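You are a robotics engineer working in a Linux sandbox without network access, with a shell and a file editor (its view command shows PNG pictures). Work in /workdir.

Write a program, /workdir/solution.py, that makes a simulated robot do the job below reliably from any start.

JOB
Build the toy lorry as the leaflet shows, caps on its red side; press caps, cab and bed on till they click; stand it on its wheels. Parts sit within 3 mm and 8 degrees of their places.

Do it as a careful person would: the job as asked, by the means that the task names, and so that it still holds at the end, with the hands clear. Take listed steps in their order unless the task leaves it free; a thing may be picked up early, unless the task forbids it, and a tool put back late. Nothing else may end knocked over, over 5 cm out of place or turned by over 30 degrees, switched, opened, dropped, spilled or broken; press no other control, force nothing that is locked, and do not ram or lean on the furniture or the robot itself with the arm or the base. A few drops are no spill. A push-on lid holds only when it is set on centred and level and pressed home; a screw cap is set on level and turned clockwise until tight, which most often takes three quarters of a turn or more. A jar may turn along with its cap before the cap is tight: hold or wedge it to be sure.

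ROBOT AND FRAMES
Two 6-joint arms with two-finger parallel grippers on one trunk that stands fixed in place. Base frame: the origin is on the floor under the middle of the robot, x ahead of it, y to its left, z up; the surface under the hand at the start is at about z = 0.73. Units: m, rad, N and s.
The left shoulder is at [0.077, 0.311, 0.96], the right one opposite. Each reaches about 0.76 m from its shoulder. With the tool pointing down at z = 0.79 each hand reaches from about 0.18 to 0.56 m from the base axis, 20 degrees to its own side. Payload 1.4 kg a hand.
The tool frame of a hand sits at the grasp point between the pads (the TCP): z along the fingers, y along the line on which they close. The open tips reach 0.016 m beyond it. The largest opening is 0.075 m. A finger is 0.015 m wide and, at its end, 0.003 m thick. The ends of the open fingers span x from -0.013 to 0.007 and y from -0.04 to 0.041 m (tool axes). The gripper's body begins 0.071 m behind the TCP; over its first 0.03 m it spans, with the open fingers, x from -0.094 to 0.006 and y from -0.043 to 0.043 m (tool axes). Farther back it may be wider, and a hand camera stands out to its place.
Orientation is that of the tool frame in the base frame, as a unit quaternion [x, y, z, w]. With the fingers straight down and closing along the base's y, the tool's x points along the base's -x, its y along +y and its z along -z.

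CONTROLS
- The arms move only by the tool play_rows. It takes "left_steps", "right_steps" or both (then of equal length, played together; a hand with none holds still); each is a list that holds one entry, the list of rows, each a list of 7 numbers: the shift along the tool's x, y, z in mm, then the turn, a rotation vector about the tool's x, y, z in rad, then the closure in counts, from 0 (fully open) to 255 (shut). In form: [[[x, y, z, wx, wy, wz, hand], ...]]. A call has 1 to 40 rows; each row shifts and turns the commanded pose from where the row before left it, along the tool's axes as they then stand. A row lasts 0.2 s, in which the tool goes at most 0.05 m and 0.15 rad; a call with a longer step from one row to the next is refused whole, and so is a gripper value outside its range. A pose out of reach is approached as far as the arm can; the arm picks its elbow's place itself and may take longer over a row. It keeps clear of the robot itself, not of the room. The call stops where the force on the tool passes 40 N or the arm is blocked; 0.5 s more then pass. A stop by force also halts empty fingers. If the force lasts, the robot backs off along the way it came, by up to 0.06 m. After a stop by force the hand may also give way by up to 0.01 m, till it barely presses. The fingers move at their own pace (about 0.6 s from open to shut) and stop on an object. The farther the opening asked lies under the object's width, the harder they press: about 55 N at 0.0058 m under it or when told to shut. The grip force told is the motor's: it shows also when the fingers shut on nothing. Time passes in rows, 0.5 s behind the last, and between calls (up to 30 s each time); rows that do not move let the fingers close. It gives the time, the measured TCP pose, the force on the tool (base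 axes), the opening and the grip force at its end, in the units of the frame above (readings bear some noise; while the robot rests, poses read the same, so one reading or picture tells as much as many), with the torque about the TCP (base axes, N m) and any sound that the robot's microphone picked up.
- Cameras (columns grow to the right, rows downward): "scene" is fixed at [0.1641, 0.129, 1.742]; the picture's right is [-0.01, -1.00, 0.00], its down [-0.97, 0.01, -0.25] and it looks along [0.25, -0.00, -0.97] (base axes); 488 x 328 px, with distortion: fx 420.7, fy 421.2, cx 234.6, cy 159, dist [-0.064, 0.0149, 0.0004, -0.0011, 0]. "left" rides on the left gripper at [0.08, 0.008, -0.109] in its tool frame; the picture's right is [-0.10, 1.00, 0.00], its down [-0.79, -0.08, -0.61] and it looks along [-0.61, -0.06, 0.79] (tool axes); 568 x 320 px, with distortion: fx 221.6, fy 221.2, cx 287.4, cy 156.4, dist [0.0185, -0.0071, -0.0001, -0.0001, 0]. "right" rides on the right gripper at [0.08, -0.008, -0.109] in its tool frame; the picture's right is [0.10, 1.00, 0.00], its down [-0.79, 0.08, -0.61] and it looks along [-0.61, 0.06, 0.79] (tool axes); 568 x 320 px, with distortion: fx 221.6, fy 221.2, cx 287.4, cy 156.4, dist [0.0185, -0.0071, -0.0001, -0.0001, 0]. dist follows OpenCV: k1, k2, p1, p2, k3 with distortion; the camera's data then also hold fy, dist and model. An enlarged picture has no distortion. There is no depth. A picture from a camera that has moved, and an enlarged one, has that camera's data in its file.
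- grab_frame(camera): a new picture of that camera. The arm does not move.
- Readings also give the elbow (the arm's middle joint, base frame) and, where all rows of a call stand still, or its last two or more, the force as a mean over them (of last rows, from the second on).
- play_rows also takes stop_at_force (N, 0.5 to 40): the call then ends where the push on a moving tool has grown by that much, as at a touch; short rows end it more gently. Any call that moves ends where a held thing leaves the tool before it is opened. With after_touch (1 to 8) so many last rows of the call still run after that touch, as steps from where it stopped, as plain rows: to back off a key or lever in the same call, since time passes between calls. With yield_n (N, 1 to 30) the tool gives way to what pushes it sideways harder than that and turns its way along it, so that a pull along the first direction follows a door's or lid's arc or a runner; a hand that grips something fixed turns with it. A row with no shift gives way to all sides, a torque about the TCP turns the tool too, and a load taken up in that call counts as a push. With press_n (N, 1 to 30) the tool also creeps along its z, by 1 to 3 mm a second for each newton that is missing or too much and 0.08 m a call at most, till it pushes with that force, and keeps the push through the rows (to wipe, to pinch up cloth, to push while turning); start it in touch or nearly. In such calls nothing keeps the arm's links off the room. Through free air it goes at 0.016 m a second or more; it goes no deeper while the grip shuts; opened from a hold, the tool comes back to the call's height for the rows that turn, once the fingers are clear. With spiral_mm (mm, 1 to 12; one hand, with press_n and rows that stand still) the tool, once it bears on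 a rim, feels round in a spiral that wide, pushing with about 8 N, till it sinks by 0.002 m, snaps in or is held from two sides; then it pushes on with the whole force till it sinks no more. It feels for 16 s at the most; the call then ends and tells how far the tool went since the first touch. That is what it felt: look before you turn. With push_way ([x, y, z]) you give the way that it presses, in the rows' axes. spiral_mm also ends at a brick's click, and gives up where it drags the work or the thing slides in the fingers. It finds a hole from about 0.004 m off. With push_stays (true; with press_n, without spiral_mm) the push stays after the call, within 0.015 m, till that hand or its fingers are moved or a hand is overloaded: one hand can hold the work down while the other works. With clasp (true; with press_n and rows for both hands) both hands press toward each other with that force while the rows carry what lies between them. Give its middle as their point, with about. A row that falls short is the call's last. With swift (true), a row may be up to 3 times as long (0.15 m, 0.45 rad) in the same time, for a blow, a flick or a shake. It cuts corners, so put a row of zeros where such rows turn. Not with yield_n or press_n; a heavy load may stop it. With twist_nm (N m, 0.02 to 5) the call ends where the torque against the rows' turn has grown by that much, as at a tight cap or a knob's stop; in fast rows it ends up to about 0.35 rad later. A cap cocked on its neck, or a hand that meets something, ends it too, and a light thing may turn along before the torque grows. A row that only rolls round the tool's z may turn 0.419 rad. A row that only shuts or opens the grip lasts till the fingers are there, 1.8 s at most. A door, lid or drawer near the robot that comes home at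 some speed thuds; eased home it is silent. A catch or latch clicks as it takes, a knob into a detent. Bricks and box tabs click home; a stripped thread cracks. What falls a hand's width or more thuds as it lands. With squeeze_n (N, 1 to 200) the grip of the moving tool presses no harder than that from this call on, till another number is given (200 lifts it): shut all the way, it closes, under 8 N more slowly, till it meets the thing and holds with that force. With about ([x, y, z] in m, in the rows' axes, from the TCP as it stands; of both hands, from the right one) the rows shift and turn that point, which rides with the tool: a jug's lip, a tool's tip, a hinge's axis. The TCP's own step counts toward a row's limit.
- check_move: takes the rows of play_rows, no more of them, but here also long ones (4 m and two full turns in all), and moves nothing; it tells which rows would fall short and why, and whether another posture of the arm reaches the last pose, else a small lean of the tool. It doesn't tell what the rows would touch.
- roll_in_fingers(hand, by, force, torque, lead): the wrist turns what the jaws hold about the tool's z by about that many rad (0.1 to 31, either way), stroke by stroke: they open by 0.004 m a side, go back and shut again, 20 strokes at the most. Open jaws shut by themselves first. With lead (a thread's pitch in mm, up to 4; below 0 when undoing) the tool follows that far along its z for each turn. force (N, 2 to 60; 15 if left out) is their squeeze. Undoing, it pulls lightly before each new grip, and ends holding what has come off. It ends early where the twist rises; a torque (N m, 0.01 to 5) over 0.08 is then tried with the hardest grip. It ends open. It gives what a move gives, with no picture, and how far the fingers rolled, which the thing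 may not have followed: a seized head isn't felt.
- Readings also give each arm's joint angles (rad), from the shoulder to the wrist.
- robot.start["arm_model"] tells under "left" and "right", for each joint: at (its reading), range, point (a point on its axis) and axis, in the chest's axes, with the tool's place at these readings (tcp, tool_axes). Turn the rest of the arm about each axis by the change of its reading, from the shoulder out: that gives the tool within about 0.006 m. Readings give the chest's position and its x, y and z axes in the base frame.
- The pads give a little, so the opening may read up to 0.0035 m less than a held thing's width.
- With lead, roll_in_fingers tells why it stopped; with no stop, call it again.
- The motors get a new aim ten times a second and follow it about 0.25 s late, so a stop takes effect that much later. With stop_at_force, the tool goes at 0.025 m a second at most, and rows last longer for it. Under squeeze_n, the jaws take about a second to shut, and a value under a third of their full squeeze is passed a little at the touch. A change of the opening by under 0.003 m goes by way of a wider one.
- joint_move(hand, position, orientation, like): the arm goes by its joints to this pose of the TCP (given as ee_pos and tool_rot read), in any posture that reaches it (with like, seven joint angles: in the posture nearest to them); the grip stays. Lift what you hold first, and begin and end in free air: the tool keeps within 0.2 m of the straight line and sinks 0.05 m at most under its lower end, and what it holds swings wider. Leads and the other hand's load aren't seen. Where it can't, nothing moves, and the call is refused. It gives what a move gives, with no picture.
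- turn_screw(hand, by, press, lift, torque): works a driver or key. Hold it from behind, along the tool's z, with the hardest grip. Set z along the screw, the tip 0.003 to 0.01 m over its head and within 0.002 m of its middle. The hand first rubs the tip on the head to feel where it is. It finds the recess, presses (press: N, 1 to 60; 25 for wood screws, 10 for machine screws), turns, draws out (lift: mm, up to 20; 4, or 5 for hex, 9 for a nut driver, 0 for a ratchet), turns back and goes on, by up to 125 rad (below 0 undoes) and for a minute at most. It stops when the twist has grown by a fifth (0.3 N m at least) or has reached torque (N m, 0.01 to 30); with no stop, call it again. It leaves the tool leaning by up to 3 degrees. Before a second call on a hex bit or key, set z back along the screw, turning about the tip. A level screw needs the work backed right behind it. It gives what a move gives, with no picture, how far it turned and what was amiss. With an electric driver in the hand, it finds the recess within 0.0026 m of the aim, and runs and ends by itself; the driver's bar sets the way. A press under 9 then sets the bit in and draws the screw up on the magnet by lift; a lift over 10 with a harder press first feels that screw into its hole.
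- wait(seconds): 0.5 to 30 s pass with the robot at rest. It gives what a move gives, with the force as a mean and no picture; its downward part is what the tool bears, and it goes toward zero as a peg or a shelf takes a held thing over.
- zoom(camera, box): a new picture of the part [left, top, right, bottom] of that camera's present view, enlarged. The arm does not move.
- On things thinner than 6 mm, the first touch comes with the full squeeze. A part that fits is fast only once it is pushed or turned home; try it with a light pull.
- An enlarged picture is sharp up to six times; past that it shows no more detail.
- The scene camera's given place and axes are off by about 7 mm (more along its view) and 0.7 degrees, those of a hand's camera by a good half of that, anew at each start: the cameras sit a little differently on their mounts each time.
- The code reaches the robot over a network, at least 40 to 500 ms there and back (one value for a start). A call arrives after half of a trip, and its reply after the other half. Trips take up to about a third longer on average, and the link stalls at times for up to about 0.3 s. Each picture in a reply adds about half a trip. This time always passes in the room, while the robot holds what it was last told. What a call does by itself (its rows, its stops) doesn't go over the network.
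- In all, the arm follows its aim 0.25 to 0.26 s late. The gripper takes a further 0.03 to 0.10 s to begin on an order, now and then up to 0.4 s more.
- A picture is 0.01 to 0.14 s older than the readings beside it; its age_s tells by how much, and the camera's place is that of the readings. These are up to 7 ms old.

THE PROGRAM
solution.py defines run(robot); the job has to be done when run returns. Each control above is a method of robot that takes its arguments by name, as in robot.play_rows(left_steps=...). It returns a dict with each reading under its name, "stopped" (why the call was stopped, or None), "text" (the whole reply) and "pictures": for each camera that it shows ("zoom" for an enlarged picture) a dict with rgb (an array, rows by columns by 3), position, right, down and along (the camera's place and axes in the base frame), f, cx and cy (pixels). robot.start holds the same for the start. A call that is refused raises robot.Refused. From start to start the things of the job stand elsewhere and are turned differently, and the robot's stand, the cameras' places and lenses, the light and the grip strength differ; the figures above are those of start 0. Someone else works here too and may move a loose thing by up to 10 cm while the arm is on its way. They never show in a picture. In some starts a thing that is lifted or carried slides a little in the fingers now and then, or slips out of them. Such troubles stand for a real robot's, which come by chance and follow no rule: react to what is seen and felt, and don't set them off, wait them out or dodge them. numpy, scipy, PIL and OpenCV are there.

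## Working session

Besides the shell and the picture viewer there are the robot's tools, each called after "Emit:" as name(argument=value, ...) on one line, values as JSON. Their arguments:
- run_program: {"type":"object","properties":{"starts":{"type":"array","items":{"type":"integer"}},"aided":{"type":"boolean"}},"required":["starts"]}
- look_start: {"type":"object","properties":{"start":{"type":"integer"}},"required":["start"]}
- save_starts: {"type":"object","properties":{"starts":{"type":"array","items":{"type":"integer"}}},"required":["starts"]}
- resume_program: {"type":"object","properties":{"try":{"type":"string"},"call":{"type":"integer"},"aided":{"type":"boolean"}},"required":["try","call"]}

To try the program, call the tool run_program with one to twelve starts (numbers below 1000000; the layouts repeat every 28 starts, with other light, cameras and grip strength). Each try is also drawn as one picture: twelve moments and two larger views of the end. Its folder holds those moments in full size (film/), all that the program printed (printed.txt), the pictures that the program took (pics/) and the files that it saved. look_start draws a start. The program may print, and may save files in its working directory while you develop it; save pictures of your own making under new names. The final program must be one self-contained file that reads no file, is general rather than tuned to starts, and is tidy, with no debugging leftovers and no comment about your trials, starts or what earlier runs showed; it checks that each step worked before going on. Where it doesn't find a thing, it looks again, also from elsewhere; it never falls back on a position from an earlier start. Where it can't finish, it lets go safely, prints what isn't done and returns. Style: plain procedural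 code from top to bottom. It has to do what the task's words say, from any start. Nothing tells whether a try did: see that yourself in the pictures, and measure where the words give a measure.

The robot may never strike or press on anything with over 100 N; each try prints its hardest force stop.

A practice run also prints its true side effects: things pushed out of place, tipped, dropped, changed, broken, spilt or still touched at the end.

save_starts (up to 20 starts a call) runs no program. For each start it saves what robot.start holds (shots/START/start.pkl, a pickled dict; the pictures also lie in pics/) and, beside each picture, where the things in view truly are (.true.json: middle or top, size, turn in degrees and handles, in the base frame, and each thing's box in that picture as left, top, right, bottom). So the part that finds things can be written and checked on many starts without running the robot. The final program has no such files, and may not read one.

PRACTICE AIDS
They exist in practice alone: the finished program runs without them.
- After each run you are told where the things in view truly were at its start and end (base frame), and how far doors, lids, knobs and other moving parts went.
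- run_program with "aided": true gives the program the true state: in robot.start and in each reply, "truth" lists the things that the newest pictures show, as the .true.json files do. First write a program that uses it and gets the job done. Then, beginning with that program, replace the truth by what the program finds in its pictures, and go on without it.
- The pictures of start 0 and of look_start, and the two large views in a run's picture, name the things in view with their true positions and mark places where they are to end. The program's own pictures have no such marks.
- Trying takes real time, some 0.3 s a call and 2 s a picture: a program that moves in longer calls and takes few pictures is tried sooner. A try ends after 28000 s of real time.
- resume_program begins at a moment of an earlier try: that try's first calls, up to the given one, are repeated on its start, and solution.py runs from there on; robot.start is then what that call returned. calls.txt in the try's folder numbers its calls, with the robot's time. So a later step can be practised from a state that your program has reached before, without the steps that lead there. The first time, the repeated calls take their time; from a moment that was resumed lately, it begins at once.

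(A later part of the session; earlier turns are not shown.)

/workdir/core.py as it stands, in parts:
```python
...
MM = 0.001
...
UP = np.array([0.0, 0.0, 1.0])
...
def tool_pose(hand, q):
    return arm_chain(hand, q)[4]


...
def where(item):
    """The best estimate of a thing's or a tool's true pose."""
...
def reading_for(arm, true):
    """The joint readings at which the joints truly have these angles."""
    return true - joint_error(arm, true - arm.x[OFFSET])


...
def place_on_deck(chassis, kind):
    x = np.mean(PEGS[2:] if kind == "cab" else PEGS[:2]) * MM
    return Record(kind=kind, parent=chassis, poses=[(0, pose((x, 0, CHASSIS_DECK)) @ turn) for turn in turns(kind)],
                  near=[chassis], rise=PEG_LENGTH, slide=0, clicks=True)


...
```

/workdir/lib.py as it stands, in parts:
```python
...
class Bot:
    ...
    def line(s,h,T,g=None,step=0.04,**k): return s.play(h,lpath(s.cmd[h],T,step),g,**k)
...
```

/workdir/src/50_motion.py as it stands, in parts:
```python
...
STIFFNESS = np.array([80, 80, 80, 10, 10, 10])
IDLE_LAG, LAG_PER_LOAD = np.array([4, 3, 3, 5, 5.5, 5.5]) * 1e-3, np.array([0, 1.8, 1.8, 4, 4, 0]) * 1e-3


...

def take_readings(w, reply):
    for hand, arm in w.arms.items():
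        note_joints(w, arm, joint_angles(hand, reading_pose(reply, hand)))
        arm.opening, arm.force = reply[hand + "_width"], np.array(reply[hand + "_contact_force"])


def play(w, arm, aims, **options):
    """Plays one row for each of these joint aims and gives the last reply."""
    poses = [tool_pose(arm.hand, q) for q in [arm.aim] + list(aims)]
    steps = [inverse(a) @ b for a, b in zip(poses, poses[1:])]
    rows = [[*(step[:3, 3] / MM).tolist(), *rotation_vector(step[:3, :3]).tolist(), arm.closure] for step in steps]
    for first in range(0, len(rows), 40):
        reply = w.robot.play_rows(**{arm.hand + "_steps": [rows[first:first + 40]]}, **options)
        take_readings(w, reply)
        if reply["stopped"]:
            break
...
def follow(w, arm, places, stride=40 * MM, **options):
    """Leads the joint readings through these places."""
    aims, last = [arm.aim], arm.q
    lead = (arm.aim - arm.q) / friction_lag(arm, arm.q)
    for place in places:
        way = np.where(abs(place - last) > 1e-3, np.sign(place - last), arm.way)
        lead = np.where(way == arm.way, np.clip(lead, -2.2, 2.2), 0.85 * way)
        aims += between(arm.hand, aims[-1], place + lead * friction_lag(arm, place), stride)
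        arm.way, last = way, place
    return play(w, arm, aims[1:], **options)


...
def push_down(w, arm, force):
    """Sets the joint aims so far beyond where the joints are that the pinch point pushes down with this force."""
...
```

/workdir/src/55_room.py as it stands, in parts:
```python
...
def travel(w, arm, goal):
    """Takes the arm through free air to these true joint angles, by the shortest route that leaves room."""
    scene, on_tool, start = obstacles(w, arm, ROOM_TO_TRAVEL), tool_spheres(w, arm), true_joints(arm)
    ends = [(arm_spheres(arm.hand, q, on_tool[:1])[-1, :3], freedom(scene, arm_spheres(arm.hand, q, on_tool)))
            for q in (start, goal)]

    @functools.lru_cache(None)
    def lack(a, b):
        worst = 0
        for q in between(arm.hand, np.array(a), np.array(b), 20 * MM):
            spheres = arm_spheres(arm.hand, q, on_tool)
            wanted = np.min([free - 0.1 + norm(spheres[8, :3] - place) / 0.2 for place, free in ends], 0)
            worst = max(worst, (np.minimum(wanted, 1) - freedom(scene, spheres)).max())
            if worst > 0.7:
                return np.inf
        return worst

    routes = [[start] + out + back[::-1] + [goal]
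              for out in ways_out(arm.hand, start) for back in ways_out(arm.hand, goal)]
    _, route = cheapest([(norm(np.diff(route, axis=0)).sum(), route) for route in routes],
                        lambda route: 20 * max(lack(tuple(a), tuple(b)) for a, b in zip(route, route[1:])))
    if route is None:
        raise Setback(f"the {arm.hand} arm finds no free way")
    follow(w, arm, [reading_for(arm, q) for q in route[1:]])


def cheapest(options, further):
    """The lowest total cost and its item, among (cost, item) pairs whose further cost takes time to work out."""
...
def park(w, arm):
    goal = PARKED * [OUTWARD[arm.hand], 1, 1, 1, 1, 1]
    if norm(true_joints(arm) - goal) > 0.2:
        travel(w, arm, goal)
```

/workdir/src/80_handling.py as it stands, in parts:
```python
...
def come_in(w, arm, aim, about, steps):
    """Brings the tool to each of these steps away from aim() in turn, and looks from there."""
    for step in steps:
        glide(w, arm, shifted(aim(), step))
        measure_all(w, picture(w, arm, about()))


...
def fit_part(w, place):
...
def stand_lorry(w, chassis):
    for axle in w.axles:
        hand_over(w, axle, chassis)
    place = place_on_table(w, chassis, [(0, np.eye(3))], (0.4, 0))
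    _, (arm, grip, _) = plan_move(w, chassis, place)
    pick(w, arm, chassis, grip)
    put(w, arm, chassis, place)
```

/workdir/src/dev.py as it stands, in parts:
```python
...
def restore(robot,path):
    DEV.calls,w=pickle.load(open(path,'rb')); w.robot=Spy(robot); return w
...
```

```bash
cd /workdir && cat src/70_planning.py src/80_handling.py src/90_run.py p_a.py src/dev.py build.py
```

```text
# ---------------------------------------------------------------- choosing a grip and a posture
# A place lists the poses on its parent at which a part may end, each with a cost. From `rise` above
# them the part is clear of the axle or the pegs; it may be let go up to `slide` above them.

FINGER_ENDS = np.array([(7, 0, 16), (-4.9, 0, 16), (-9, 0, 7)]) * MM
BEST_UP = leaning((0, 0, 0), 0, 15 * DEG)[2, :3]
SPARE_OPENING, RELEASE_OPENING = 18 * MM, 10 * MM
LOOK_HEIGHT = 35 * MM
LEANS = [*range(-180, 180, 10), 45, 55]


def turns(kind):
    """The turns about its own z that leave a part looking the same."""
    step = 15 if kind in ROUND else 180 if kind == "bed" else 360
    return [pose(R=turn_z(angle * DEG)) for angle in range(0, 360, step)]


def pinches(kind):
    """Frames on a part along whose y the fingers can close, each with the width there and a cost."""
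    if kind in ROUND:
        return [(pose((0, 0, HEIGHT[kind] / 2)), WIDTH[kind], 0)]
    height, along = {"chassis": (9, (0, -15, 15)), "cab": (27, (0,)), "bed": (21, (0, -36, 36))}[kind]
    return [(pose((x * MM, 0, height * MM)), WIDTH[kind], (x / 12)**2) for x in along]


def grips(w, thing):
    """Ways to hold a thing as it lies: the tool's pose on it, the width, and a cost."""
    up, found = where(thing)[2, :3].round(), []
    floor = (np.vstack([s.points for s in thing.shapes]) @ up).min() + (3.5 if thing.kind == "cap" else 2.5) * MM
    for (frame, width, cost), side, lean in itertools.product(pinches(thing.kind), (0, np.pi), LEANS):
        T = frame @ leaning((0, 0, 0), side, lean * DEG) @ pose(-PINCH)
        if thing.parent is not w.table:
            found += [Record(T=T, width=width, cost=cost)] * (abs(lean) < 70)
        elif T[:3, 2] @ up < -0.5:
            low = (apply(T, FINGER_ENDS) @ up).min()
            found.append(Record(T=shifted(T, max(floor - low, 0) * up), width=width, cost=cost))
    return found


def strain(arm, T):
    """A cost that grows as a joint nears its end; endless where the arm cannot reach T."""
    q = joint_angles(arm.hand, T)
    read = q - arm.x[OFFSET]
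    room = np.minimum(np.minimum(q, read) - JOINT_LOW, JOINT_HIGH - np.maximum(q, read)) - [0, 0, 0, 0, 0.12, 0]
    return np.inf if room.min() < 0.03 else np.sum(0.12 / room)


def crowding(scene, arm, T, on_tool):
    """A cost that grows as the arm at T comes near things; endless where it may touch them."""
    free = freedom(scene, arm_spheres(arm.hand, joint_angles(arm.hand, T), on_tool))
    return np.inf if free.min() < 0.35 else 15 * np.sum(np.maximum(1 - free, 0)**2)


def best_stance(arm, scene, on_tool, options, rise, slide=0.0, way=UP):
    """The cheapest of these (cost, tool pose, item) to come straight in to: its cost, item and least height."""
    def path_crowding(stance):
        worst = 0
        for height in np.linspace(stance.low, rise + LOOK_HEIGHT, 2 + int(rise / (25 * MM))):
            if worst < np.inf:
                worst = max(worst, crowding(scene, arm, shifted(stance.T, height * way), on_tool))
        return worst

    stances = []
    for cost, T, item in options:
        cost += 8 * norm(T[2, :3] - BEST_UP)**2 + strain(arm, shifted(T, (rise + LOOK_HEIGHT) * way)) / 2
        stances += [(cost + low / (15 * MM) + strain(arm, shifted(T, low * way)) / 2, Record(T=T, item=item, low=low))
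                    for low in np.arange(0, slide + MM, 6 * MM) if cost < np.inf]
    cost, stance = cheapest(stances, path_crowding)
    return (cost, None, None) if stance is None else (cost, stance.item, stance.low)


def way_in(w, thing):
    """The side from which the hand comes to a thing."""
    return UP if thing.parent is w.table else where(thing)[:3, 2]


def wide_enough(width, spare):
    return min(width + spare, FULL_OPENING)


def plan_pick(w, arm, thing, grip, scene):
    """The cost of taking the thing with this grip, and the turn of the thing that it is best applied to."""
    T = where(thing)
    options = [(0, T @ turn @ grip.T, turn) for turn in turns(thing.kind) if (T @ turn)[2, :3] @ T[2, :3] > 0.99]
    on_tool = hand_spheres(round(wide_enough(grip.width, SPARE_OPENING) / MM))
    return best_stance(arm, scene, on_tool, options, HEIGHT[thing.kind], way=way_in(w, thing))[:2]


def plan_put(w, arm, place, grip, scene):
    """The cost of bringing a part held with this grip to the place, its pose there, and the height to let go at."""
    frame = where(place.parent)
    on_tool = hand_spheres(round(wide_enough(grip.width, RELEASE_OPENING) / MM))
    options = [(cost, frame @ T @ grip.T, T) for cost, T in place.poses]
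    return best_stance(arm, scene, on_tool, options, place.rise, place.slide)


def plan_move(w, thing, place, without=()):
    """The cheapest way for one arm to take the thing to the place: its cost, and the arm, grip and turn."""
    options, scenes = [], {}
    for arm in w.arms.values():
        at_thing = obstacles(w, arm, ROOM_TO_WORK, [thing if thing.parent is w.table else w.jig], without)
        scenes[arm.hand] = obstacles(w, arm, ROOM_TO_WORK, place.near, [thing, *without])
        for grip in grips(w, thing):
            cost, turn = plan_pick(w, arm, thing, grip, at_thing)
            options.append((cost + grip.cost + 0.7 * (arm is not w.busy), (arm, grip, turn)))
    return cheapest(options, lambda option: plan_put(w, option[0], place, option[1], scenes[option[0].hand])[0])


# ---------------------------------------------------------------- the places of the parts


def place_on_axle(w, kind, axle, height):
    ends = [np.eye(4)] if kind == "cap" else [np.eye(4), pose((0, 0, HEIGHT[kind]), turn_y(np.pi))]
    poses = [(0, pose((0, 0, height)) @ turn @ end) for turn in turns(kind) for end in ends]
    rise = AXLE_LENGTH - height
    return Record(kind=kind, parent=axle, poses=poses, near=[w.jig], rise=rise, clicks=kind == "cap",
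                  slide=0 if kind == "cap" else np.clip(rise - 25 * MM, 0, 42 * MM))


def place_for_chassis(w, height):
    red_side_up = pose((0, -AXLE_HEIGHT, JIG_TOP + height + CHASSIS_WIDTH / 2), turn_x(-np.pi / 2))
    return Record(kind="chassis", parent=w.jig, poses=[(0, pose(R=turn_z(a)) @ red_side_up) for a in (0, np.pi)],
                  near=[w.jig], rise=AXLE_LENGTH - height, slide=30 * MM, clicks=False)


def place_on_deck(chassis, kind):
    x = np.mean(PEGS[2:] if kind == "cab" else PEGS[:2]) * MM
    return Record(kind=kind, parent=chassis, poses=[(0, pose((x, 0, CHASSIS_DECK)) @ turn) for turn in turns(kind)],
                  near=[chassis], rise=PEG_LENGTH, slide=0, clicks=True)


def place_on_table(w, thing, rests, around):
    """Free poses, as near as may be to the point `around`, on the part of the table where the kit lay."""
    scene = obstacles(w, w.busy, 70 * MM, [w.table], [thing])
    scene.rooms[0] = MM
    points, found = load_spheres(w, thing, np.eye(4)), []
    spots = [(x, y) for x in np.arange(0.2, 0.7, 0.025) for y in np.arange(-0.4, 0.4, 0.025)]
    for (cost, R), yaw in itertools.product(rests, range(0, 360, 360 if thing.kind in ROUND else 30)):
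        turned = points[:, :3] @ (turn_z(yaw * DEG) @ R).T
        lift = -turned[:, 2].min()

        def lack_of_room(spot):
            spheres = np.pad(turned + (*spot, TABLE_Z + lift), ((0, 0), (0, 1)))
            free = freedom(scene, spheres)[1:].min()
            on_bench = (spheres[:, :2] @ w.bench[:, :2].T + w.bench[:, 2]).max() < 10 * MM
            return 12 * max(1 - free, 0)**2 if on_bench and free > 0.15 else np.inf

        further, spot = cheapest([(20 * norm(np.subtract(spot, around)), spot) for spot in spots], lack_of_room)
        if spot is not None:
            T = pose((*spot, lift), turn_z(yaw * DEG) @ R)
            found += [(cost + further, T @ turn) for turn in turns(thing.kind)]
    return Record(kind=thing.kind, parent=w.table, poses=found, near=[w.table], rise=10 * MM, slide=0, clicks=False)


# ---------------------------------------------------------------- taking and putting

SEARCH = np.array([0, 0, 2, -2, 3.5, -3.5]) * MM


def corners_of(thing, T):
    return apply(T, np.vstack([s.points for s in thing.shapes]))


def come_in(w, arm, aim, about, steps):
    """Brings the tool to each of these steps away from aim() in turn, and looks from there."""
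    for step in steps:
        glide(w, arm, shifted(aim(), step))
        measure_all(w, picture(w, arm, about()))


def settle(w, arm, goal, tolerance):
    """Corrects the tool's pose until it is at the goal. The height counts half."""
    for _ in range(4):
        if norm(difference(goal, where(arm)) * (1, 1, 0.5, 0.03, 0.03, 0.04)) > tolerance:
            glide(w, arm, goal)


def take_hold(w, arm, thing, grip):
    """The closing fingers have centred the thing and turned it square to them."""
    hand_over(w, thing, arm)
    loosen(w, thing, spread((0.3, 10, 0.3), (10, 0.7, 10)))
    bound = [1, 3, 5]
    weight = np.diag(spread(0.2, 0.3)[bound]**-2)
    miss = difference(inverse(grip.T), thing.T)[bound]
    learn(w, np.eye(len(w.P))[rows_of(w, thing)[bound]], weight, weight @ miss)
    arm.width = grip.width


def pick(w, arm, thing, grip):
    def aim():
        return where(thing) @ grip.T

    def about():
        return corners_of(thing, where(thing))

    rise, way = HEIGHT[thing.kind], way_in(w, thing)
    call_on(w, arm)
    set_opening(w, arm, wide_enough(grip.width, SPARE_OPENING))
    travel(w, arm, joint_angles(arm.hand, shifted(aim(), (rise + LOOK_HEIGHT) * way)))
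    notice(w, picture(w, arm))
    if thing not in w.things or not measure(w, picture(w, arm, about()), thing):
        raise Setback(f"the {thing.kind} is not where it was")
    come_in(w, arm, aim, about, [rise * way, 5 * MM * way])
    settle(w, arm, aim(), 1.5 * MM)
    measure_all(w, picture(w, arm, about()))
    settle(w, arm, aim(), 2.2 * MM)
    set_opening(w, arm, 0)
    if abs(arm.opening - grip.width + 1.2 * MM) > 3 * MM:
        raise Setback(f"the fingers missed the {thing.kind}")
    take_hold(w, arm, thing, grip)
    glide(w, arm, shifted(where(arm), (rise + 15 * MM) * UP))
    measure_all(w, picture(w, arm, about()))


def height_above(arm, T):
    return where(arm)[2, 3] - T[2, 3]


def enter(w, arm, aim, about, place):
    """Lowers the held part until the axle or the pegs are in it. If it bears on them, tries again close by."""
    for offset in SEARCH:
        come_in(w, arm, aim, about, np.outer(place.rise + np.array([11, 5]) * MM, UP))
        sight = camera_pose(arm)[:3, 2] * (1, 1, 0)
        goal = shifted(aim(), offset * sight / norm(sight))
        settle(w, arm, shifted(goal, (place.rise + 4 * MM) * UP), 1.5 * MM)
        glide(w, arm, shifted(goal, (place.rise + MM) * UP), shifted(goal, (place.rise - 16 * MM) * UP))
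        if height_above(arm, aim()) < place.rise - (2 if place.clicks else 7) * MM:
            return
    raise Setback(f"the {place.kind} does not go on")


def press_home(w, arm):
    """Presses harder and harder until there is a click."""
    clicked = False
    for force in (8, 15, 22, 30):
        clicked = clicked or "click" in push_down(w, arm, force)["text"]
    push_down(w, arm, 0)
    return clicked


def put(w, arm, thing, place):
    def aim():
        return where(place.parent) @ seated @ inverse(thing.T)

    def about():
        return np.vstack([corners_of(thing, T) for T in (where(thing), where(place.parent) @ seated)])

    scene = obstacles(w, arm, ROOM_TO_WORK, place.near)
    _, seated, low = plan_put(w, arm, place, Record(T=inverse(thing.T), width=arm.width), scene)
    travel(w, arm, joint_angles(arm.hand, shifted(aim(), (place.rise + LOOK_HEIGHT) * UP)))
    measure_all(w, picture(w, arm))
    measure_all(w, picture(w, arm, about()))
    come_in(w, arm, aim, about, [(place.rise + 22 * MM) * UP])
    if place.parent is w.table:
        come_in(w, arm, aim, about, [place.rise * UP])
        glide(w, arm, shifted(aim(), -4 * MM * UP))
    else:
        enter(w, arm, aim, about, place)
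    if place.clicks:
        press_home(w, arm)
        measure_all(w, picture(w, arm, about()))
    elif place.parent is not w.table:
        glide(w, arm, shifted(aim(), low * UP))
    push_down(w, arm, 0)
    set_opening(w, arm, wide_enough(arm.width, RELEASE_OPENING))
    if place.parent is w.table:
        seat(w, thing, w.table, seated, spread((4, 4, 0.2), (0.3, 0.3, 3)))
    else:
        seat(w, thing, place.parent, seated, spread(0.3, (0.5, 0.5, 0)))
    way = -where(arm)[:3, 2] if thing.kind == "chassis" else UP
    glide(w, arm, shifted(where(arm), (45 * MM if thing.kind == "chassis" else max(place.rise - low, 20 * MM) + 20 * MM) * way))
    measure_all(w, picture(w, arm, about()))


def fit_part(w, place):
    plans = {}

    def planned(thing):
        cost, plans[thing] = plan_move(w, thing, place)
        return cost

    options = [(20 * norm(where(thing)[:2, 3] - where(w.jig)[:2, 3]), thing) for thing in loose(w, place.kind)]
    _, thing = cheapest(options, planned)
    arm, grip, turn = plans[thing]
    thing.T = thing.T @ turn
    pick(w, arm, thing, grip)
    put(w, arm, thing, place)
    return thing


def stand_lorry(w, chassis):
    for axle in w.axles:
        hand_over(w, axle, chassis)
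    place = place_on_table(w, chassis, [(0, np.eye(3))], (0.4, 0))
    _, (arm, grip, _) = plan_move(w, chassis, place)
    pick(w, arm, chassis, grip)
    put(w, arm, chassis, place)


def new_world(robot):
    w = Record(robot=robot, things=[], arms={}, P=np.zeros((48, 48)), busy=None)
    at_rest = robot.wait(seconds=2)
    for number, hand in enumerate(HANDS):
        lens, tool = robot.grab_frame(camera=hand)["pictures"][hand], reading_pose(at_rest, hand)
        q = joint_angles(hand, tool)
        w.arms[hand] = Record(kind="arm", hand=hand, x=np.zeros(24), rows=24 * number + np.arange(24),
                                       q=q, aim=q, way=np.zeros(6), closure=0, lens=lens, gains=np.ones(3),
                                       mount=inverse(tool) @ picture_pose(lens))
    start_filter(w)
    take_readings(w, at_rest)
    w.table = add_thing(w, "table", None, pose((0, 0, TABLE_Z)), spread(0, 0))
    add_thing(w, "stand", None, np.eye(4), spread(0, 0))
    return w
def run(robot):
    w=new_world(Spy(robot)); survey(w)
    h=0
    for kind in ['wheel','spacer','chassis','spacer','wheel','cap']:
        if kind=='chassis': chassis=fit_part(w,place_for_chassis(w,h)); h+=CHASSIS_WIDTH; continue
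        for a in w.axles: fit_part(w,place_on_axle(w,kind,a,h))
        h+=HEIGHT[kind]
    stand_lorry(w,chassis)
    for kind in ('cab','bed'): fit_part(w,place_on_deck(chassis,kind))
    park(w,w.busy)
import pickle, time, base64, zlib, sys, traceback
np.set_printoptions(precision=1, suppress=True, linewidth=200)
NAMES={'toy wheel':'wheel','short spacer':'spacer','red cap':'cap','lorry chassis':'chassis','lorry cab':'cab','load bed':'bed','steel axle':'axle'}
DEV=Record(calls=0,truth=[],t=0,log=open('log.txt','w'),pics=0,texts=open('texts.txt','w'),shots=True)
import types
sys.modules['rec']=types.ModuleType('rec'); sys.modules['rec'].Record=Record; Record.__module__='rec'
def restore(robot,path):
    DEV.calls,w=pickle.load(open(path,'rb')); w.robot=Spy(robot); return w
def say(*a):
    print('%4d %5.0f'%(DEV.calls,DEV.t),*a,file=DEV.log,flush=True)
class Spy:
    def __init__(s,robot): s.r=robot; s.start=robot.start; s.Refused=robot.Refused
    def __getattr__(s,name):
        def call(**k):
            DEV.calls+=1
            r=getattr(s.r,name)(**k); DEV.t=r.get('t',DEV.t)
            if r.get('truth'): DEV.truth=r['truth']
            if name!='zoom': print(DEV.calls,name,{a:b for a,b in k.items() if 'steps' not in a},r['text'],file=DEV.texts,flush=True)
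            if r.get('stopped'): say('STOPPED',r['stopped'])
            return r
        return call
def true_of(t):
    c=where(t)@np.r_[0,0,0.049 if t.kind=='axle' else 0.0125 if t.kind=='chassis' else HEIGHT[t.kind]/2,1]
    L=[x for x in DEV.truth if NAMES.get(x['name'])==t.kind]
    if not L: return None,c[:3]
    return min(L,key=lambda x:norm(np.array(x['centre'])-c[:3])),c[:3]
def wrap(name,before=None,after=None):
    f=globals()[name]
    def g(*a,**k):
        if before: before(*a,**k)
        r=f(*a,**k)
        if after: after(r,*a,**k)
        return r
    globals()[name]=g
def dump(w,name):
    r=w.robot; w.robot=None
    pickle.dump((DEV.calls,w),open(name,'wb')); w.robot=r
def overlay(w,view):
    im=np.clip(255*(np.clip(view.rgb[:,:,::-1],0,255)/255)**0.7,0,255).astype(np.uint8).copy(); C=camera_pose(view.arm)
    for t in w.things:
        if t.kind in PLAINEST_FIRST and t.shapes:
            p,n,k,sh=outline(view,t,inverse(C)@where(t),solids_in_view(w,view,t))
            for u in pixels(view,p): cv2.circle(im,tuple(int(x) for x in np.rint(u)),1,(0,255,0),-1)
    cv2.putText(im,str(view.call),(3,14),0,0.5,(0,255,255),1)
    cv2.imwrite('o%04d.jpg'%view.call,im)
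def _pic(v,w,arm,about=None): v.call=DEV.calls
wrap('picture',after=_pic)
FITS=[]
def _fit(r,w,view,thing,*a,**k): thing.last=r and tuple(round(float(x),2) for x in (r.support,r.surprise,r.share))
wrap('fit',after=_fit)
def _ma(r,w,view):
    if DEV.shots and hasattr(w,'jig'): overlay(w,view)
    DEV.seen=' '.join('%s%s%.2f/%.1f'%(t.kind[:3],'+' if t in r else '-',*t.last[:2]) for t in w.things if getattr(t,'last',None) and t.last[2]>0.3)
wrap('measure_all',after=_ma)
def relerr(w,arm):
    s=''
    for t in children(w,arm):
        P=getattr(DEV,'place',None)
        if P is None or P.parent is w.table: continue
        J=np.linalg.solve(to_twist(where(t)[:3,3],np.eye(3)),twists(w,t)-twists(w,P.parent)); s+=' sd%s'%(np.sqrt(np.diag(J@w.P@J.T))[:3]/MM)
        o=P.parent if P.parent.kind!='jig' else w.axles[0]
        (a,ca),(b,cb)=true_of(t),true_of(o)
        if a and b: s+=' err%s tilt%s/%s'%(((ca-cb)-(np.array(a['centre'])-b['centre']))/MM,a['tilt'],b['tilt'])
    return s
def _ci(r,w,arm,aim,about,steps):
    miss=difference(shifted(aim(),steps[-1]),where(arm))
    say(' in h%.0f miss'%(norm(steps[-1])/MM),miss[:3]/MM,miss[3:]/DEG,relerr(w,arm),'|',DEV.seen)
wrap('come_in',after=_ci)
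def _st(r,w,arm,goal,tol): say(' settled',difference(goal,where(arm))[:3]/MM)
wrap('settle',after=_st)
def _ha(r,arm,T): say(' height %.1f'%(r/MM),'side',(where(arm)-T)[:2,3]/MM,'F',arm.force)
wrap('height_above',after=_ha)
def _pd(r,w,arm,force):
    P=getattr(DEV,'place',None); t=children(w,arm)
    say(' push',force,'F',arm.force,'at',(inverse(where(P.parent))@where(t[0]))[:3,3]/MM if P and t else '',[l for l in r['text'].split('\n') if 'click' in l or 'sound' in l or 'heard' in l])
wrap('push_down',after=_pd)
def _pick(w,arm,thing,grip):
    T=where(thing)@grip.T
    say('PICK',thing.kind,arm.hand,where(thing)[:3,3]*1000,'lean %.0f'%(np.arctan2(-T[2,0],-T[2,2])/DEG),'q',joint_angles(arm.hand,T)/DEG)
def _picked(r,w,arm,thing,grip): say(' held',arm.opening/MM,difference(thing.T,inverse(grip.T))[:3]/MM,difference(thing.T,inverse(grip.T))[3:]/DEG,thing.last)
wrap('pick',_pick,_picked)
def _put(w,arm,thing,place,*a): DEV.place=place; say('PUT',thing.kind); dump(w,'w%04d.pkl'%DEV.calls)
def _putd(r,w,*a): DEV.place=None; say(' done',DEV.seen,'cpu %.0f'%time.process_time())
wrap('put',_put,_putd)
def _fp(w,place): say('STEP',place.kind); dump(w,'w%04d.pkl'%DEV.calls)
wrap('fit_part',_fp)
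def _sv(r,w): say('SURVEY',' '.join('%s%d(%.0f,%.0f)'%(t.kind[:3],t.seen,*(t.T[:2,3]*1000)) for t in children(w,w.table)))
wrap('survey',after=_sv)

EV=[]
def _play(r,w,arm,aims,**k):
    EV.append(dict(e='play',call=DEV.calls,hand=arm.hand,aim=np.array(aims[-1]),n=len(aims),q=arm.q,F=arm.force,M=np.array(r[arm.hand+'_moment']),mean=r.get(arm.hand+'_mean force'),opening=arm.opening,k=k,way=arm.way,stopped=r['stopped'],qs={h:a.q for h,a in w.arms.items()}))
    pickle.dump(EV,open('ev.pkl','wb'))
wrap('play',after=_play)
def _pv(v,w,arm,about=None): EV.append(dict(e='view',call=DEV.calls,hand=arm.hand,q=v.q,f=v.f,centre=v.centre,opening=v.opening,gains=arm.gains,truth=DEV.truth))
wrap('picture',after=_pv)
def _th(w,arm,thing,grip): EV.append(dict(e='hold',call=DEV.calls,hand=arm.hand,kind=thing.kind,T=where(thing),grip=grip.T))
wrap('take_hold',before=_th)
def _seat(w,thing,parent,T,dev): EV.append(dict(e='seat',call=DEV.calls,kind=thing.kind,parent=(parent.kind,where(parent)),was=where(thing),T=T,dev=dev))
wrap('seat',before=_seat)

def _sl(w,c): say('STEP lorry'); dump(w,'w%04d.pkl'%DEV.calls)
wrap('stand_lorry',_sl)
import glob,sys
src=''.join(open(f).read() for f in sorted(glob.glob('/workdir/src/[0-9]*.py')))
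open('/workdir/core.py','w').write(src)
if len(sys.argv)>1 and sys.argv[1]=='final': open('/workdir/solution.py','w').write(src)
elif len(sys.argv)>1: open('/workdir/solution.py','w').write(src+'\n\n'+open('/workdir/src/dev.py').read()+'\n'+''.join(a+'\n' for a in sys.argv[2:]))
```

```bash
cd /workdir && tail -40 runs/017_start9/log.txt | cut -c1-260; tail -60 runs/017_start9/texts.txt | cut -c1-300; cat t_lag2.py; cat t_list.py
```

```text
 321   378  in h5 miss [ 0.1 -0.2  1.9] [-0.1 -0.  -0. ]  | cap+0.94/2.4
 324   382  settled [ 0.1 -0.4 -0.8]
 325   382  settled [0.2 0.1 0.7]
 328   385  held 10.9 [-0.4 -0.  -0.8] [ 0.1 -0.3 -0. ] (1.0, 1.19, 0.45)
 328   385 PUT cap
 333   392  in h34 miss [ 4.2 -0.1  4.9] [-0.4 -0.9  0.2]  sd[0.5 0.3 0.5] err[-0.1  0.2  2.6] tilt1/0 | whe+0.96/1.3 cap+0.95/0.7
 337   395  in h17 miss [ 1.3 -1.6  1.5] [-0.4 -0.6 -0. ]  sd[0.4 0.3 0.4] err[-0.3  0.7  3. ] tilt1/0 | whe+0.99/1.1 cap+0.86/0.4
 340   398  settled [ 0.1 -0.2 -0.4]
 341   400  height 0.8 side [ 1.1 -1.1] F [-0.2 -0.7  7. ]
 342   401  push 8 F [-1.   0.8  6.6] at [ -0.3  -1.6 100.4] []
 343   403  push 15 F [ 0.5 -1.1 14.4] at [-0.9 -2.4 99.5] []
 344   405  push 22 F [ 0.  -0.5 20.9] at [-1.8 -3.6 97.8] []
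 345   406  push 30 F [ 0.4 -0.2 27.1] at [-2.9 -7.3 90.7] []
 346   410  push 0 F [0.3 0.2 2.9] at [ -1.   -0.2 101.4] []
 348   412  push 0 F [-1.   0.1  0.7] at [ -1.1   0.  102.7] []
 351   415  done whe+1.00/0.7 cap-0.57/3.1 cpu 48
 351   415 STEP cap
 351   415 PICK cap right [ 336.6 -336.6  730. ] lean 30 q [ -0.5  18.  149.3  -9.7  20.5  40.4]
 360   427  in h5 miss [2.  0.2 0.5] [ 0.1 -0.6 -0.1]  | cap+0.88/0.4
 364   431  settled [3.7 0.1 1.3]
 366   432  settled [-0.1 -0.6  1.6]
 369   435  held 11.2 [ 0.5  0.1 -1.3] [-0.  -0.2  0. ] (1.0, 0.7, 0.51)
 369   435 PUT cap
 374   441  in h34 miss [ 2.6 -2.   2.1] [ 0.4 -0.4 -0.5]  sd[0.5 0.4 0.4] err[-0.6 -1.   2.4] tilt1/0 | whe+0.98/1.4 cap+1.00/0.3
 378   444  in h17 miss [-0.9  0.6  4. ] [ 0.3 -0.2  0.3]  sd[0.4 0.3 0.4] err[-1.  -0.6  2.5] tilt1/0 | whe+0.96/1.2 cap+0.96/0.5
 380   447  settled [ 0.5 -0.  -1.9]
 381   448  height 1.7 side [1.6 1.4] F [ 1.2 -0.6  5.3]
 382   450  push 8 F [0.9 1.5 8.8] at [  0.2  -0.1 100.8] []
 383   452  push 15 F [-0.8  0.1 14.1] at [ 2.7 -1.9 98.7] []
 384   454  push 22 F [-0.9  0.3 21.4] at [ 4.3 -4.1 95.7] []
 385   456 STOPPED stopped in row 6 (right hand): the arm was blocked; the commanded pose is now the measured one
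 385   456  push 30 F [-1.2 -0.9  6.1] at [ -0.2   2.4 101.5] []
 386   457  push 0 F [-1.5 -1.3  4.3] at [ -0.    1.9 101.9] []
 388   459  push 0 F [-1.1 -1.3  4.3] at [  1.   -0.3 101.5] []
 391   462  done whe+0.96/1.4 cap+1.00/4.3 cpu 52
 391   462 STEP lorry
 391   462 PICK chassis right [515.2  61.  797.8] lean 2 q [ 54.7  75.2  93.  -77.6  44.3 -89.6]
 399   475  in h5 miss [11.3  3.4 11.6] [ 0.8 -1.2 -0.6]  | cha+0.99/1.2 jig+0.99/0.9 whe+1.00/1.9 whe+0.96/1.3 whe+0.95/1.3 cap+1.00/1.0 spa+1.00/1.0 spa+0.93/0.3 spa+1.00/0.5
 403   480  settled [ 8.1  7.3 11.8]
 408   486  settled [ 7.8  7.2 11.1]
left_width: 0.022
left_grip_force: 0.2
left_joint angles: [-0.597, 0.009, 0.0, 1.597, 1.319, 1.564, -0.08]
left_elbow: [0.078, 0.312, 1.224]
right_ee_pos: [0.4972, 0.0503, 0.7779]
right_tool_rot: [0.568, -0.458, 0.429, -0.533]
right_contact_force: [-0.6, -1.3, 1.1]
right_moment: [0.01, 0.06, 0.04]
right_width: 0.0623
right_grip_force: 0.0
right_joint angles: [0.932, 1.311, 0.0, 1.677, -1.33, 2.288, -1.511]
right_elbow: [0.2241, -0.079, 1.0279]
right joints allow a turn about the tool's z of: [3.142, -0.524]
chest position: [-0.0001, 0.0, 0.9599]
chest axes: [[1.0, 0.0, 0.0], [0.0, 1.0, 0.0], [0.0, 0.0, 1.0]]
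stops so far: 1
408 play_rows {} t: 485.5
left_ee_pos: [0.2889, 0.458, 1.0316]
left_tool_rot: [-0.253, 0.961, 0.033, 0.104]
left_contact_force: [-0.8, 0.6, 0.7]
left_moment: [-0.04, 0.01, 0.02]
left_width: 0.022
left_grip_force: 0.1
left_joint angles: [-0.597, 0.009, 0.0, 1.597, 1.319, 1.564, -0.08]
left_elbow: [0.078, 0.312, 1.224]
right_ee_pos: [0.4976, 0.0504, 0.7775]
right_tool_rot: [0.563, -0.459, 0.43, -0.536]
right_contact_force: [-4.0, -1.9, 2.9]
right_moment: [0.08, 0.16, 0.07]
right_width: 0.062
right_grip_force: 0.0
right_joint angles: [0.934, 1.319, 0.0, 1.667, -1.34, 2.292, -1.513]
right_elbow: [0.2239, -0.079, 1.026]
right joints allow a turn about the tool's z of: [3.491, -0.524]
chest position: [-0.0002, 0.0, 0.9599]
chest axes: [[1.0, 0.0, 0.0001], [0.0, 1.0, 0.0], [-0.0001, 0.0, 1.0]]
stops so far: 1
409 play_rows {} t: 487.2
left_ee_pos: [0.2889, 0.458, 1.0316]
left_tool_rot: [-0.253, 0.961, 0.033, 0.104]
left_contact_force: [-0.7, -0.2, 0.1]
left_mean force: [0.06, 0.24, 0.03]
left_moment: [-0.03, 0.01, 0.03]
left_width: 0.022
left_grip_force: 0.0
left_joint angles: [-0.597, 0.009, 0.0, 1.597, 1.319, 1.564, -0.08]
left_elbow: [0.078, 0.312, 1.224]
right_ee_pos: [0.4963, 0.0516, 0.7821]
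right_tool_rot: [0.557, -0.458, 0.431, -0.542]
right_contact_force: [-2.8, 0.1, 2.2]
right_mean force: [-2.09, -0.7, 2.35]
right_moment: [0.19, -0.04, 0.06]
right_width: 0.0242
right_grip_force: 55.6
right_joint angles: [0.935, 1.318, 0.0, 1.667, -1.363, 2.295, -1.518]
right_elbow: [0.2229, -0.078, 1.026]
right joints allow a turn about the tool's z of: [3.491, -0.524]
chest position: [-0.0002, 0.0, 0.9599]
chest axes: [[1.0, 0.0, 0.0001], [0.0, 1.0, 0.0], [-0.0001, 0.0, 1.0]]
stops so far: 1
from core import *
import pickle,sys
np.set_printoptions(precision=1,suppress=True,linewidth=200)
rows=[]
for run in sys.argv[1:]:
    EV=[e for e in pickle.load(open(run+'/ev.pkl','rb')) if e['e']=='play']
    last={}
    for e in EV:
        h=e['hand']
        if e['stopped']: break
        if h in last and norm(e['F'])<3.2 and abs(e['way']).sum()>0:
            rows.append((run+h,e['aim']-e['q'],e['way'],gravity_load(h,e['q']),e['q']-last[h]['q'],last[h]['aim']-last[h]['q'],last[h]['way'],e['n']))
        last[h]=e
G=np.array([r[0] for r in rows]); L,W,LD,DQ,L0,W0=(np.array([r[k] for r in rows]) for k in range(1,7))
for j in range(6):
    m=(np.sign(DQ[:,j])==W[:,j])&(abs(DQ[:,j])>0.004)
    A=np.c_[W[:,j],W[:,j]*abs(LD[:,j]),LD[:,j],np.ones(len(W))][m]; y=L[m,j]*1e3
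    c=np.linalg.lstsq(A,y,rcond=1e-3)[0]; pred=np.c_[W[:,j],W[:,j]*abs(LD[:,j]),LD[:,j],np.ones(len(W))]@c
    out='j%d n%d coef %s sd %.1f'%(j,m.sum(),c,np.std(y-A@c))
    same=m&(W[:,j]==W0[:,j])&(abs(DQ).max(1)<0.15); rev=m&(W[:,j]==-W0[:,j])&(abs(DQ).max(1)<0.15)
    B=np.c_[pred,L0[:,j]*1e3]; 
    for nm,k in (('same',same),('rev',rev)):
        b=np.linalg.lstsq(B[k],L[k,j]*1e3,rcond=None)[0]; out+=' | %s n%d %s sd %.1f (prev only %.1f, model only %.1f)'%(nm,k.sum(),b.round(2).tolist(),np.std(L[k,j]*1e3-B[k]@b),np.sqrt(np.mean((L[k,j]-L0[k,j])**2))*1e3,np.sqrt(np.mean((L[k,j]*1e3-pred[k])**2)))
    print(out)
    print('    per arm gain/bias',[np.linalg.lstsq(np.c_[pred-c[2]*LD[:,j]-c[3],np.ones(len(W))][m&(G==g)],L[m&(G==g),j]*1e3,rcond=None)[0].round(1).tolist() for g in np.unique(G)])
from t_off import *
for s in range(14):
    T=truth(s); out=[]
    ax=[t for t in T if t['name']=='steel axle']
    c=np.mean([t['centre'] for t in ax],0)
    out.append('JIG %.3f,%.3f y%.0f'%(c[0],c[1],ax[0]['yaw']))
    for t in T:
        k=NAMES.get(t['name'],t['name'])
        if k=='axle': continue
        out.append('%s %.2f,%.2f'%(k[:3],*t['centre'][:2])+(' y%.0f'%t['yaw'] if k in('cab','bed','chassis') else ''))
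    print(s,' | '.join(sorted(out)))
```

```bash
cd /workdir && python3 - <<'E'
import re
p='src/50_motion.py'; s=open(p).read()
s=s.replace('''IDLE_LAG, LAG_PER_LOAD = np.array([4, 3, 3, 5, 5.5, 5.5]) * 1e-3, np.array([0, 1.8, 1.8, 4, 4, 0]) * 1e-3
''','''IDLE_LAG, LAG_PER_LOAD = np.array([3.3, 3.6, 5, 4, 4.5, 4.6]) * 1e-3, np.array([0, 1.2, 1, 5.5, 4, 0]) * 1e-3
''')
s=s.replace('''        take_readings(w, reply)
        if reply["stopped"]:
            break
    arm.aim = arm.q if reply["stopped"] else aims[-1]
    return reply
''','''        take_readings(w, reply)
        if reply["stopped"]:
            arm.aim, arm.way, arm.adrift = arm.q, np.zeros(6), True
            return reply
    arm.aim = aims[-1]
    return reply


def reset_aim(w, arm):
    """After a stop the aim is known only roughly. In free air, this sets it anew."""
    T, q = tool_pose(arm.hand, arm.q), arm.q
    take_readings(w, w.robot.joint_move(hand=arm.hand, position=T[:3, 3].tolist(), like=arm.joints,
                                        orientation=Rotation.from_matrix(T[:3, :3]).as_quat().tolist()))
    arm.aim, arm.way, arm.adrift = q, np.zeros(6), False
''')
s=s.replace('''np.array(reply[hand + "_contact_force"])
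''','''np.array(reply[hand + "_contact_force"])
        arm.joints = list(reply[hand + "_joint angles"])
    w.heard += "".join(line for line in reply["text"].splitlines() if line.startswith("heard"))
''')
s=s.replace('''        lead = np.where(way == arm.way, np.clip(lead, -2.2, 2.2), 0.85 * way)
''','''        kept = np.exp(-abs(place - last) / 0.3)
        lead = np.where(way == arm.way, kept * lead + (1 - kept) * way, 1.1 * way + 0.25 * lead)
''')
open(p,'w').write(s)
p='src/55_room.py'; s=open(p).read()
s=s.replace('''    follow(w, arm, [reading_for(arm, q) for q in route[1:]])
''','''    follow(w, arm, [reading_for(arm, q) for q in route[1:]])
    if arm.adrift:
        reset_aim(w, arm)
''')
open(p,'w').write(s)
p='src/80_handling.py'; s=open(p).read()
s=s.replace('''    clicked = False
    for force in (8, 15, 22, 30):
        clicked = clicked or "click" in push_down(w, arm, force)["text"]
    push_down(w, arm, 0)
    return clicked
''','''    for force in (6, 10, 14, 18, 23, 28):
        push_down(w, arm, force)
        if has_clicked(w):
            break
    push_down(w, arm, 0)
    return has_clicked(w)


def has_clicked(w):
    return "snap" in w.heard or "click" in w.heard
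''')
s=s.replace('''    come_in(w, arm, aim, about, [(place.rise + 22 * MM) * UP])
''','''    come_in(w, arm, aim, about, [(place.rise + 22 * MM) * UP])
    w.heard = ""
''')
open(p,'w').write(s)
p='src/90_run.py'; s=open(p).read()
s=s.replace('busy=None)','busy=None, heard="")').replace('closure=0,','closure=0, adrift=False,')
open(p,'w').write(s)
p='src/dev.py'; s=open(p).read()
s=s.replace('0.049 if','0.051 if')
open(p,'w').write(s)
E
cat > p_b.py <<'E'
def run(robot):
    w=restore(robot,'/workdir/runs/017_start9/w0391.pkl'); w.heard=''
    for a in w.arms.values(): a.adrift=True
    print([k for k in robot.start.keys()])
    chassis=[t for t in w.things if t.kind=='chassis' and t.parent is w.jig][0]
    stand_lorry(w,chassis)
    for kind in ('cab','bed'): fit_part(w,place_on_deck(chassis,kind))
    park(w,w.busy)
E
python3 build.py dev "$(cat p_b.py)"; tail -5 runs/017_start9/calls.txt; grep -n "^39[0-2]" runs/017_start9/calls.txt | cut -c1-200; head -3 runs/017_start9/calls.txt | cut -c1-200
```

```text
405 482.2 s play_rows
406 483.3 s play_rows
407 484.4 s play_rows
408 485.5 s play_rows
409 487.2 s play_rows
390:390 462.0 s play_rows
391:391 462.2 s zoom
392:392 464.1 s play_rows
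1 2.6 s wait
2 2.8 s grab_frame
3 3.1 s grab_frame
```

Emit:
resume_program(try="017_start9", call=391, aided=true)

```text
start 9: the program ran to its end; ended at 583 s after 96 calls; force stops 0; side effects: none; picture: runs/018_start9/film.png
truly, at the start (base frame, m): lorry chassis middle [0.369, 0.006, 0.742], turned -139.0 degrees; steel axle middle [0.5, 0.115, 0.799], turned -90.0 degrees; toy wheel middle [0.322, 0.164, 0.737], turned -168.0 degrees; short spacer middle [0.566, 0.411, 0.737], turned -126.0 degrees; toy wheel middle [0.59, 0.214, 0.737], turned -35.0 degrees; short spacer middle [0.473, -0.071, 0.737], turned -164.0 degrees; steel axle middle [0.5, 0.005, 0.799], turned -90.0 degrees; toy wheel middle [0.357, 0.289, 0.737], turned 17.0 degrees; short spacer middle [0.4, 0.221, 0.737], turned 69.0 degrees; toy wheel middle [0.423, 0.165, 0.737], turned -23.0 degrees; short spacer middle [0.596, 0.029, 0.737], turned 88.0 degrees; red cap middle [0.327, -0.334, 0.737], turned 72.0 degrees; red cap middle [0.23, -0.188, 0.737], turned -122.0 degrees; lorry cab middle [0.321, -0.245, 0.755], turned 29.0 degrees; load bed middle [0.562, -0.126, 0.744], turned 15.0 degrees
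truly, at the end (base frame, m): lorry chassis middle [0.343, 0.01, 0.758], turned 90.0 degrees; steel axle middle [0.343, 0.065, 0.755], turned -89.0 degrees; toy wheel middle [0.387, 0.065, 0.756], turned 67.0 degrees; short spacer middle [0.372, -0.045, 0.755], turned -89.0 degrees; toy wheel middle [0.299, -0.045, 0.756], turned -90.0 degrees; short spacer middle [0.313, -0.045, 0.755], turned 90.0 degrees; steel axle middle [0.343, -0.045, 0.755], turned -90.0 degrees; toy wheel middle [0.387, -0.045, 0.756], turned -90.0 degrees; short spacer middle [0.373, 0.065, 0.755], turned -89.0 degrees; toy wheel middle [0.299, 0.064, 0.756], turned -89.0 degrees; red cap middle [0.401, -0.045, 0.755], turned 90.0 degrees; red cap middle [0.402, 0.066, 0.755], turned -89.0 degrees; lorry cab middle [0.36, 0.057, 0.792], turned 91.0 degrees; load bed middle [0.343, -0.023, 0.778], turned 90.0 degrees
['stopped', 'text', 't', 'left_ee_pos', 'left_tool_rot', 'left_contact_force', 'left_moment', 'left_width', 'left_grip_force', 'left_joint angles', 'left_elbow', 'right_ee_pos', 'right_tool_rot', 'right_contact_force', 'right_moment', 'right_width', 'right_grip_force', 'right_joint angles', 'right_elbow', 'chest position', 'chest axes', 'stops so far', '4.98 times; it has an f, cx and cy of its own', 'truth', 'pictures', 'arm_model']
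```

```bash
cd /workdir && cat runs/018_start9/log.txt | cut -c1-230; grep -n "joint_move" -A22 runs/018_start9/texts.txt | cut -c1-400 | head -40; grep -n heard runs/018_start9/texts.txt
```

```text
 391     0 STEP lorry
 391     0 PICK chassis right [515.2  61.  797.8] lean 2 q [ 54.7  75.2  93.  -77.6  44.3 -89.6]
 400   475  in h5 miss [ 0.4 -0.3  1.6] [ 0.3  0.  -0.1]  | cha+0.97/0.8 jig+1.00/1.6 whe+1.00/1.1 whe+1.00/0.8 whe+0.92/1.3 cap+1.00/1.1 spa+0.86/0.7 spa+1.00/0.8 spa+0.88/0.5
 404   480  settled [ 0.4 -1.3 -0.9]
 405   480  settled [-0.9 -0.9 -2.4]
 408   483  held 43.4 [-0.3  0.1  0.7] [-0.  -0.3  0.1] (0.85, 1.5, 0.6)
 408   483 PUT chassis
 413   491  in h32 miss [ 0.5 -0.3 -1.6] [ 0.1 -0.1  0. ]  | cha+1.00/0.9 jig+1.00/0.9 whe+0.99/2.4 whe+0.94/2.8 cap+1.00/1.2 spa+0.69/0.1 spa+0.82/1.2
 415   493  in h10 miss [ 0.7 -0.3  0.5] [ 0.1 -0.1 -0. ]  | cha+1.00/1.1 jig+1.00/0.5 whe+0.99/2.3 whe+1.00/2.5 cap+1.00/1.2 spa-0.50/0.3 spa+0.71/0.8
 417   496  push 0 F [ 0.3 -0.4  0.6] at [350.   -1.3  15.5] []
 420   499  done cha+0.98/3.3 jig+1.00/1.6 whe+0.86/0.7 whe+0.82/2.6 whe+0.95/2.6 cap+1.00/2.2 spa+0.67/0.6 spa-0.36/0.4 spa+1.00/1.3 spa-0.40/0.4 cpu 5
 420   499 STEP cab
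 420   499 PICK cab right [ 327.7 -247.4  730. ] lean 20 q [  9.9  14.9 144.    2.2  -6.6 -18.5]
 428   508  in h5 miss [ 1.4 -0.  -1.1] [-0.1 -0.1  0.1]  | cab+0.56/1.2
 429   510  settled [-0.2  1.2  1.3]
 430   510  settled [-0.2  0.   0.8]
 433   514  held 45.3 [-0.3  0.  -0.8] [ 0.   0.  -0.1] (0.99, 1.39, 0.9)
 433   514 PUT cab
 438   520  in h29 miss [ 2.2 -0.3  0.2] [ 0.4 -0.4 -0.3]  sd[0.2 0.4 0.4] err[ 0.8  1.2 -1.7] tilt1/0 | cab+0.99/1.0 whe+0.91/0.7 whe+0.99/3.5 cap+1.00/1.1 spa+0.91/0.8
 442   524  in h12 miss [ 0.2 -0.5  0.4] [ 0.1 -0.1 -0.1]  sd[0.2 0.3 0.3] err[ 0.8  1.5 -1.9] tilt0/0 | cab+0.99/0.7 whe+0.98/0.6 whe+0.99/2.6 cap+1.00/0.9
 442   524  settled [ 0.2 -0.5 -0.6]
 443   526  height 4.7 side [1.9 3.6] F [-0.4 -0.7  8.5]
 444   527  push 6 F [ 0.1 -0.3  7.1] at [53.  -1.1 22.7] []
 445   528  push 10 F [ 0.1  0.8 12.4] at [50.4  0.2 20.9] []
 446   530  push 14 F [-0.1 -1.1 15. ] at [48.4  0.9 20.4] []
 447   531  push 18 F [-1.1 -1.4 18.8] at [47.5  1.4 19.8] []
 448   532  push 23 F [-0.7  0.8 16.5] at [45.3  3.  17.8] []
 449   534  push 28 F [ 0.2  0.  23.9] at [43.6  4.1 14.7] []
 450   537  push 0 F [ 0.  -0.4  1.2] at [49.9  1.2 22.5] []
 452   539  push 0 F [-0.6 -1.3  0.1] at [44.4  1.9 22.9] []
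 455   542  done cab-0.51/4.2 whe+0.91/2.9 whe+0.98/1.6 cap+1.00/0.8 cpu 9
 455   542 STEP bed
 455   542 PICK bed right [ 568.7 -125.3  729.9] lean 20 q [19.  63.  58.8 38.2  1.1  3.6]
 463   552  in h5 miss [-0.5  1.3 -0.4] [ 0.  -0.1  0.2]  | bed+0.99/1.4
 465   554  settled [-0.5 -0.   1. ]
 466   554  settled [-0.8  1.1  1.5]
 469   558  held 53.0 [-0.1  0.  -1.2] [-0.2  0.   0. ] (0.92, 0.67, 0.88)
 469   558 PUT bed
 474   564  in h29 miss [-0.9  1.9  0.1] [ 0.5 -0.1 -0. ]  sd[0.2 0.3 0.4] err[ 0.2  1.  -1.6] tilt0/0 | bed+1.00/1.3 jig-0.56/1.4 whe+0.92/2.9 whe+0.90/2.3 cap+1.00/2.4 cap-0.38/0.7
 478   568  in h12 miss [ 0.4 -0.1  1. ] [ 0.1  0.  -0. ]  sd[0.2 0.3 0.3] err[-0.2  1.1 -1.5] tilt1/0 | bed+1.00/0.4 jig-0.58/0.7 whe+1.00/2.2 whe+0.92/1.7 cap+1.00/1.5
 478   568  settled [ 0.4 -0.1  0. ]
 479   570  height -2.0 side [-0.  -0.1] F [ 0.3 -0.5  3.5]
 480   571  push 6 F [0.9 0.5 6. ] at [-34.2   0.   15.6] []
 481   572  push 0 F [ 0.  -0.3  0. ] at [-33.2   0.1  16.2] []
 483   574  push 0 F [-0.1 -0.1  0. ] at [-33.7   0.4  16.2] []
 486   578  done bed+1.00/2.1 jig-0.62/0.5 whe+0.81/2.0 whe+0.95/2.0 whe-0.44/1.1 whe+0.98/3.1 cap+1.00/1.3 cpu 13
45:394 joint_move {'hand': 'right', 'position': [0.44000000000000006, 0.05200000000000004, 0.7802], 'like': [1.044, 1.251, 0.0, 1.85, -1.421, 2.386, -1.491], 'orientation': [0.5720291742318476, -0.4570233087831371, 0.42402162565437646, -0.5330271850796763]} t: 470.8
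46-left_ee_pos: [0.2888, 0.4581, 1.0316]
47-left_tool_rot: [-0.253, 0.961, 0.033, 0.104]
48-left_contact_force: [-0.6, -0.4, 0.3]
49-left_moment: [0.01, 0.01, 0.02]
50-left_width: 0.022
51-left_grip_force: 0.1
52-left_joint angles: [-0.597, 0.009, 0.0, 1.597, 1.319, 1.564, -0.08]
53-left_elbow: [0.0781, 0.312, 1.224]
54-right_ee_pos: [0.4405, 0.052, 0.7807]
55-right_tool_rot: [0.572, -0.457, 0.424, -0.533]
56-right_contact_force: [0.3, -0.5, 0.1]
57-right_moment: [0.02, -0.03, 0.02]
58-right_width: 0.0623
59-right_grip_force: 0.2
60-right_joint angles: [1.042, 1.25, 0.0, 1.848, -1.421, 2.386, -1.491]
61-right_elbow: [0.1958, -0.066, 1.0429]
62-chest position: [-0.0001, 0.0, 0.9599]
63-chest axes: [[1.0, 0.0, 0.0], [0.0, 1.0, 0.0], [0.0, 0.0, 1.0]]
64-stops so far: 1
65-397 play_rows {} t: 473.6
66-left_ee_pos: [0.2888, 0.4581, 1.0316]
67-left_tool_rot: [-0.253, 0.961, 0.033, 0.104]
1128:heard: snap
```

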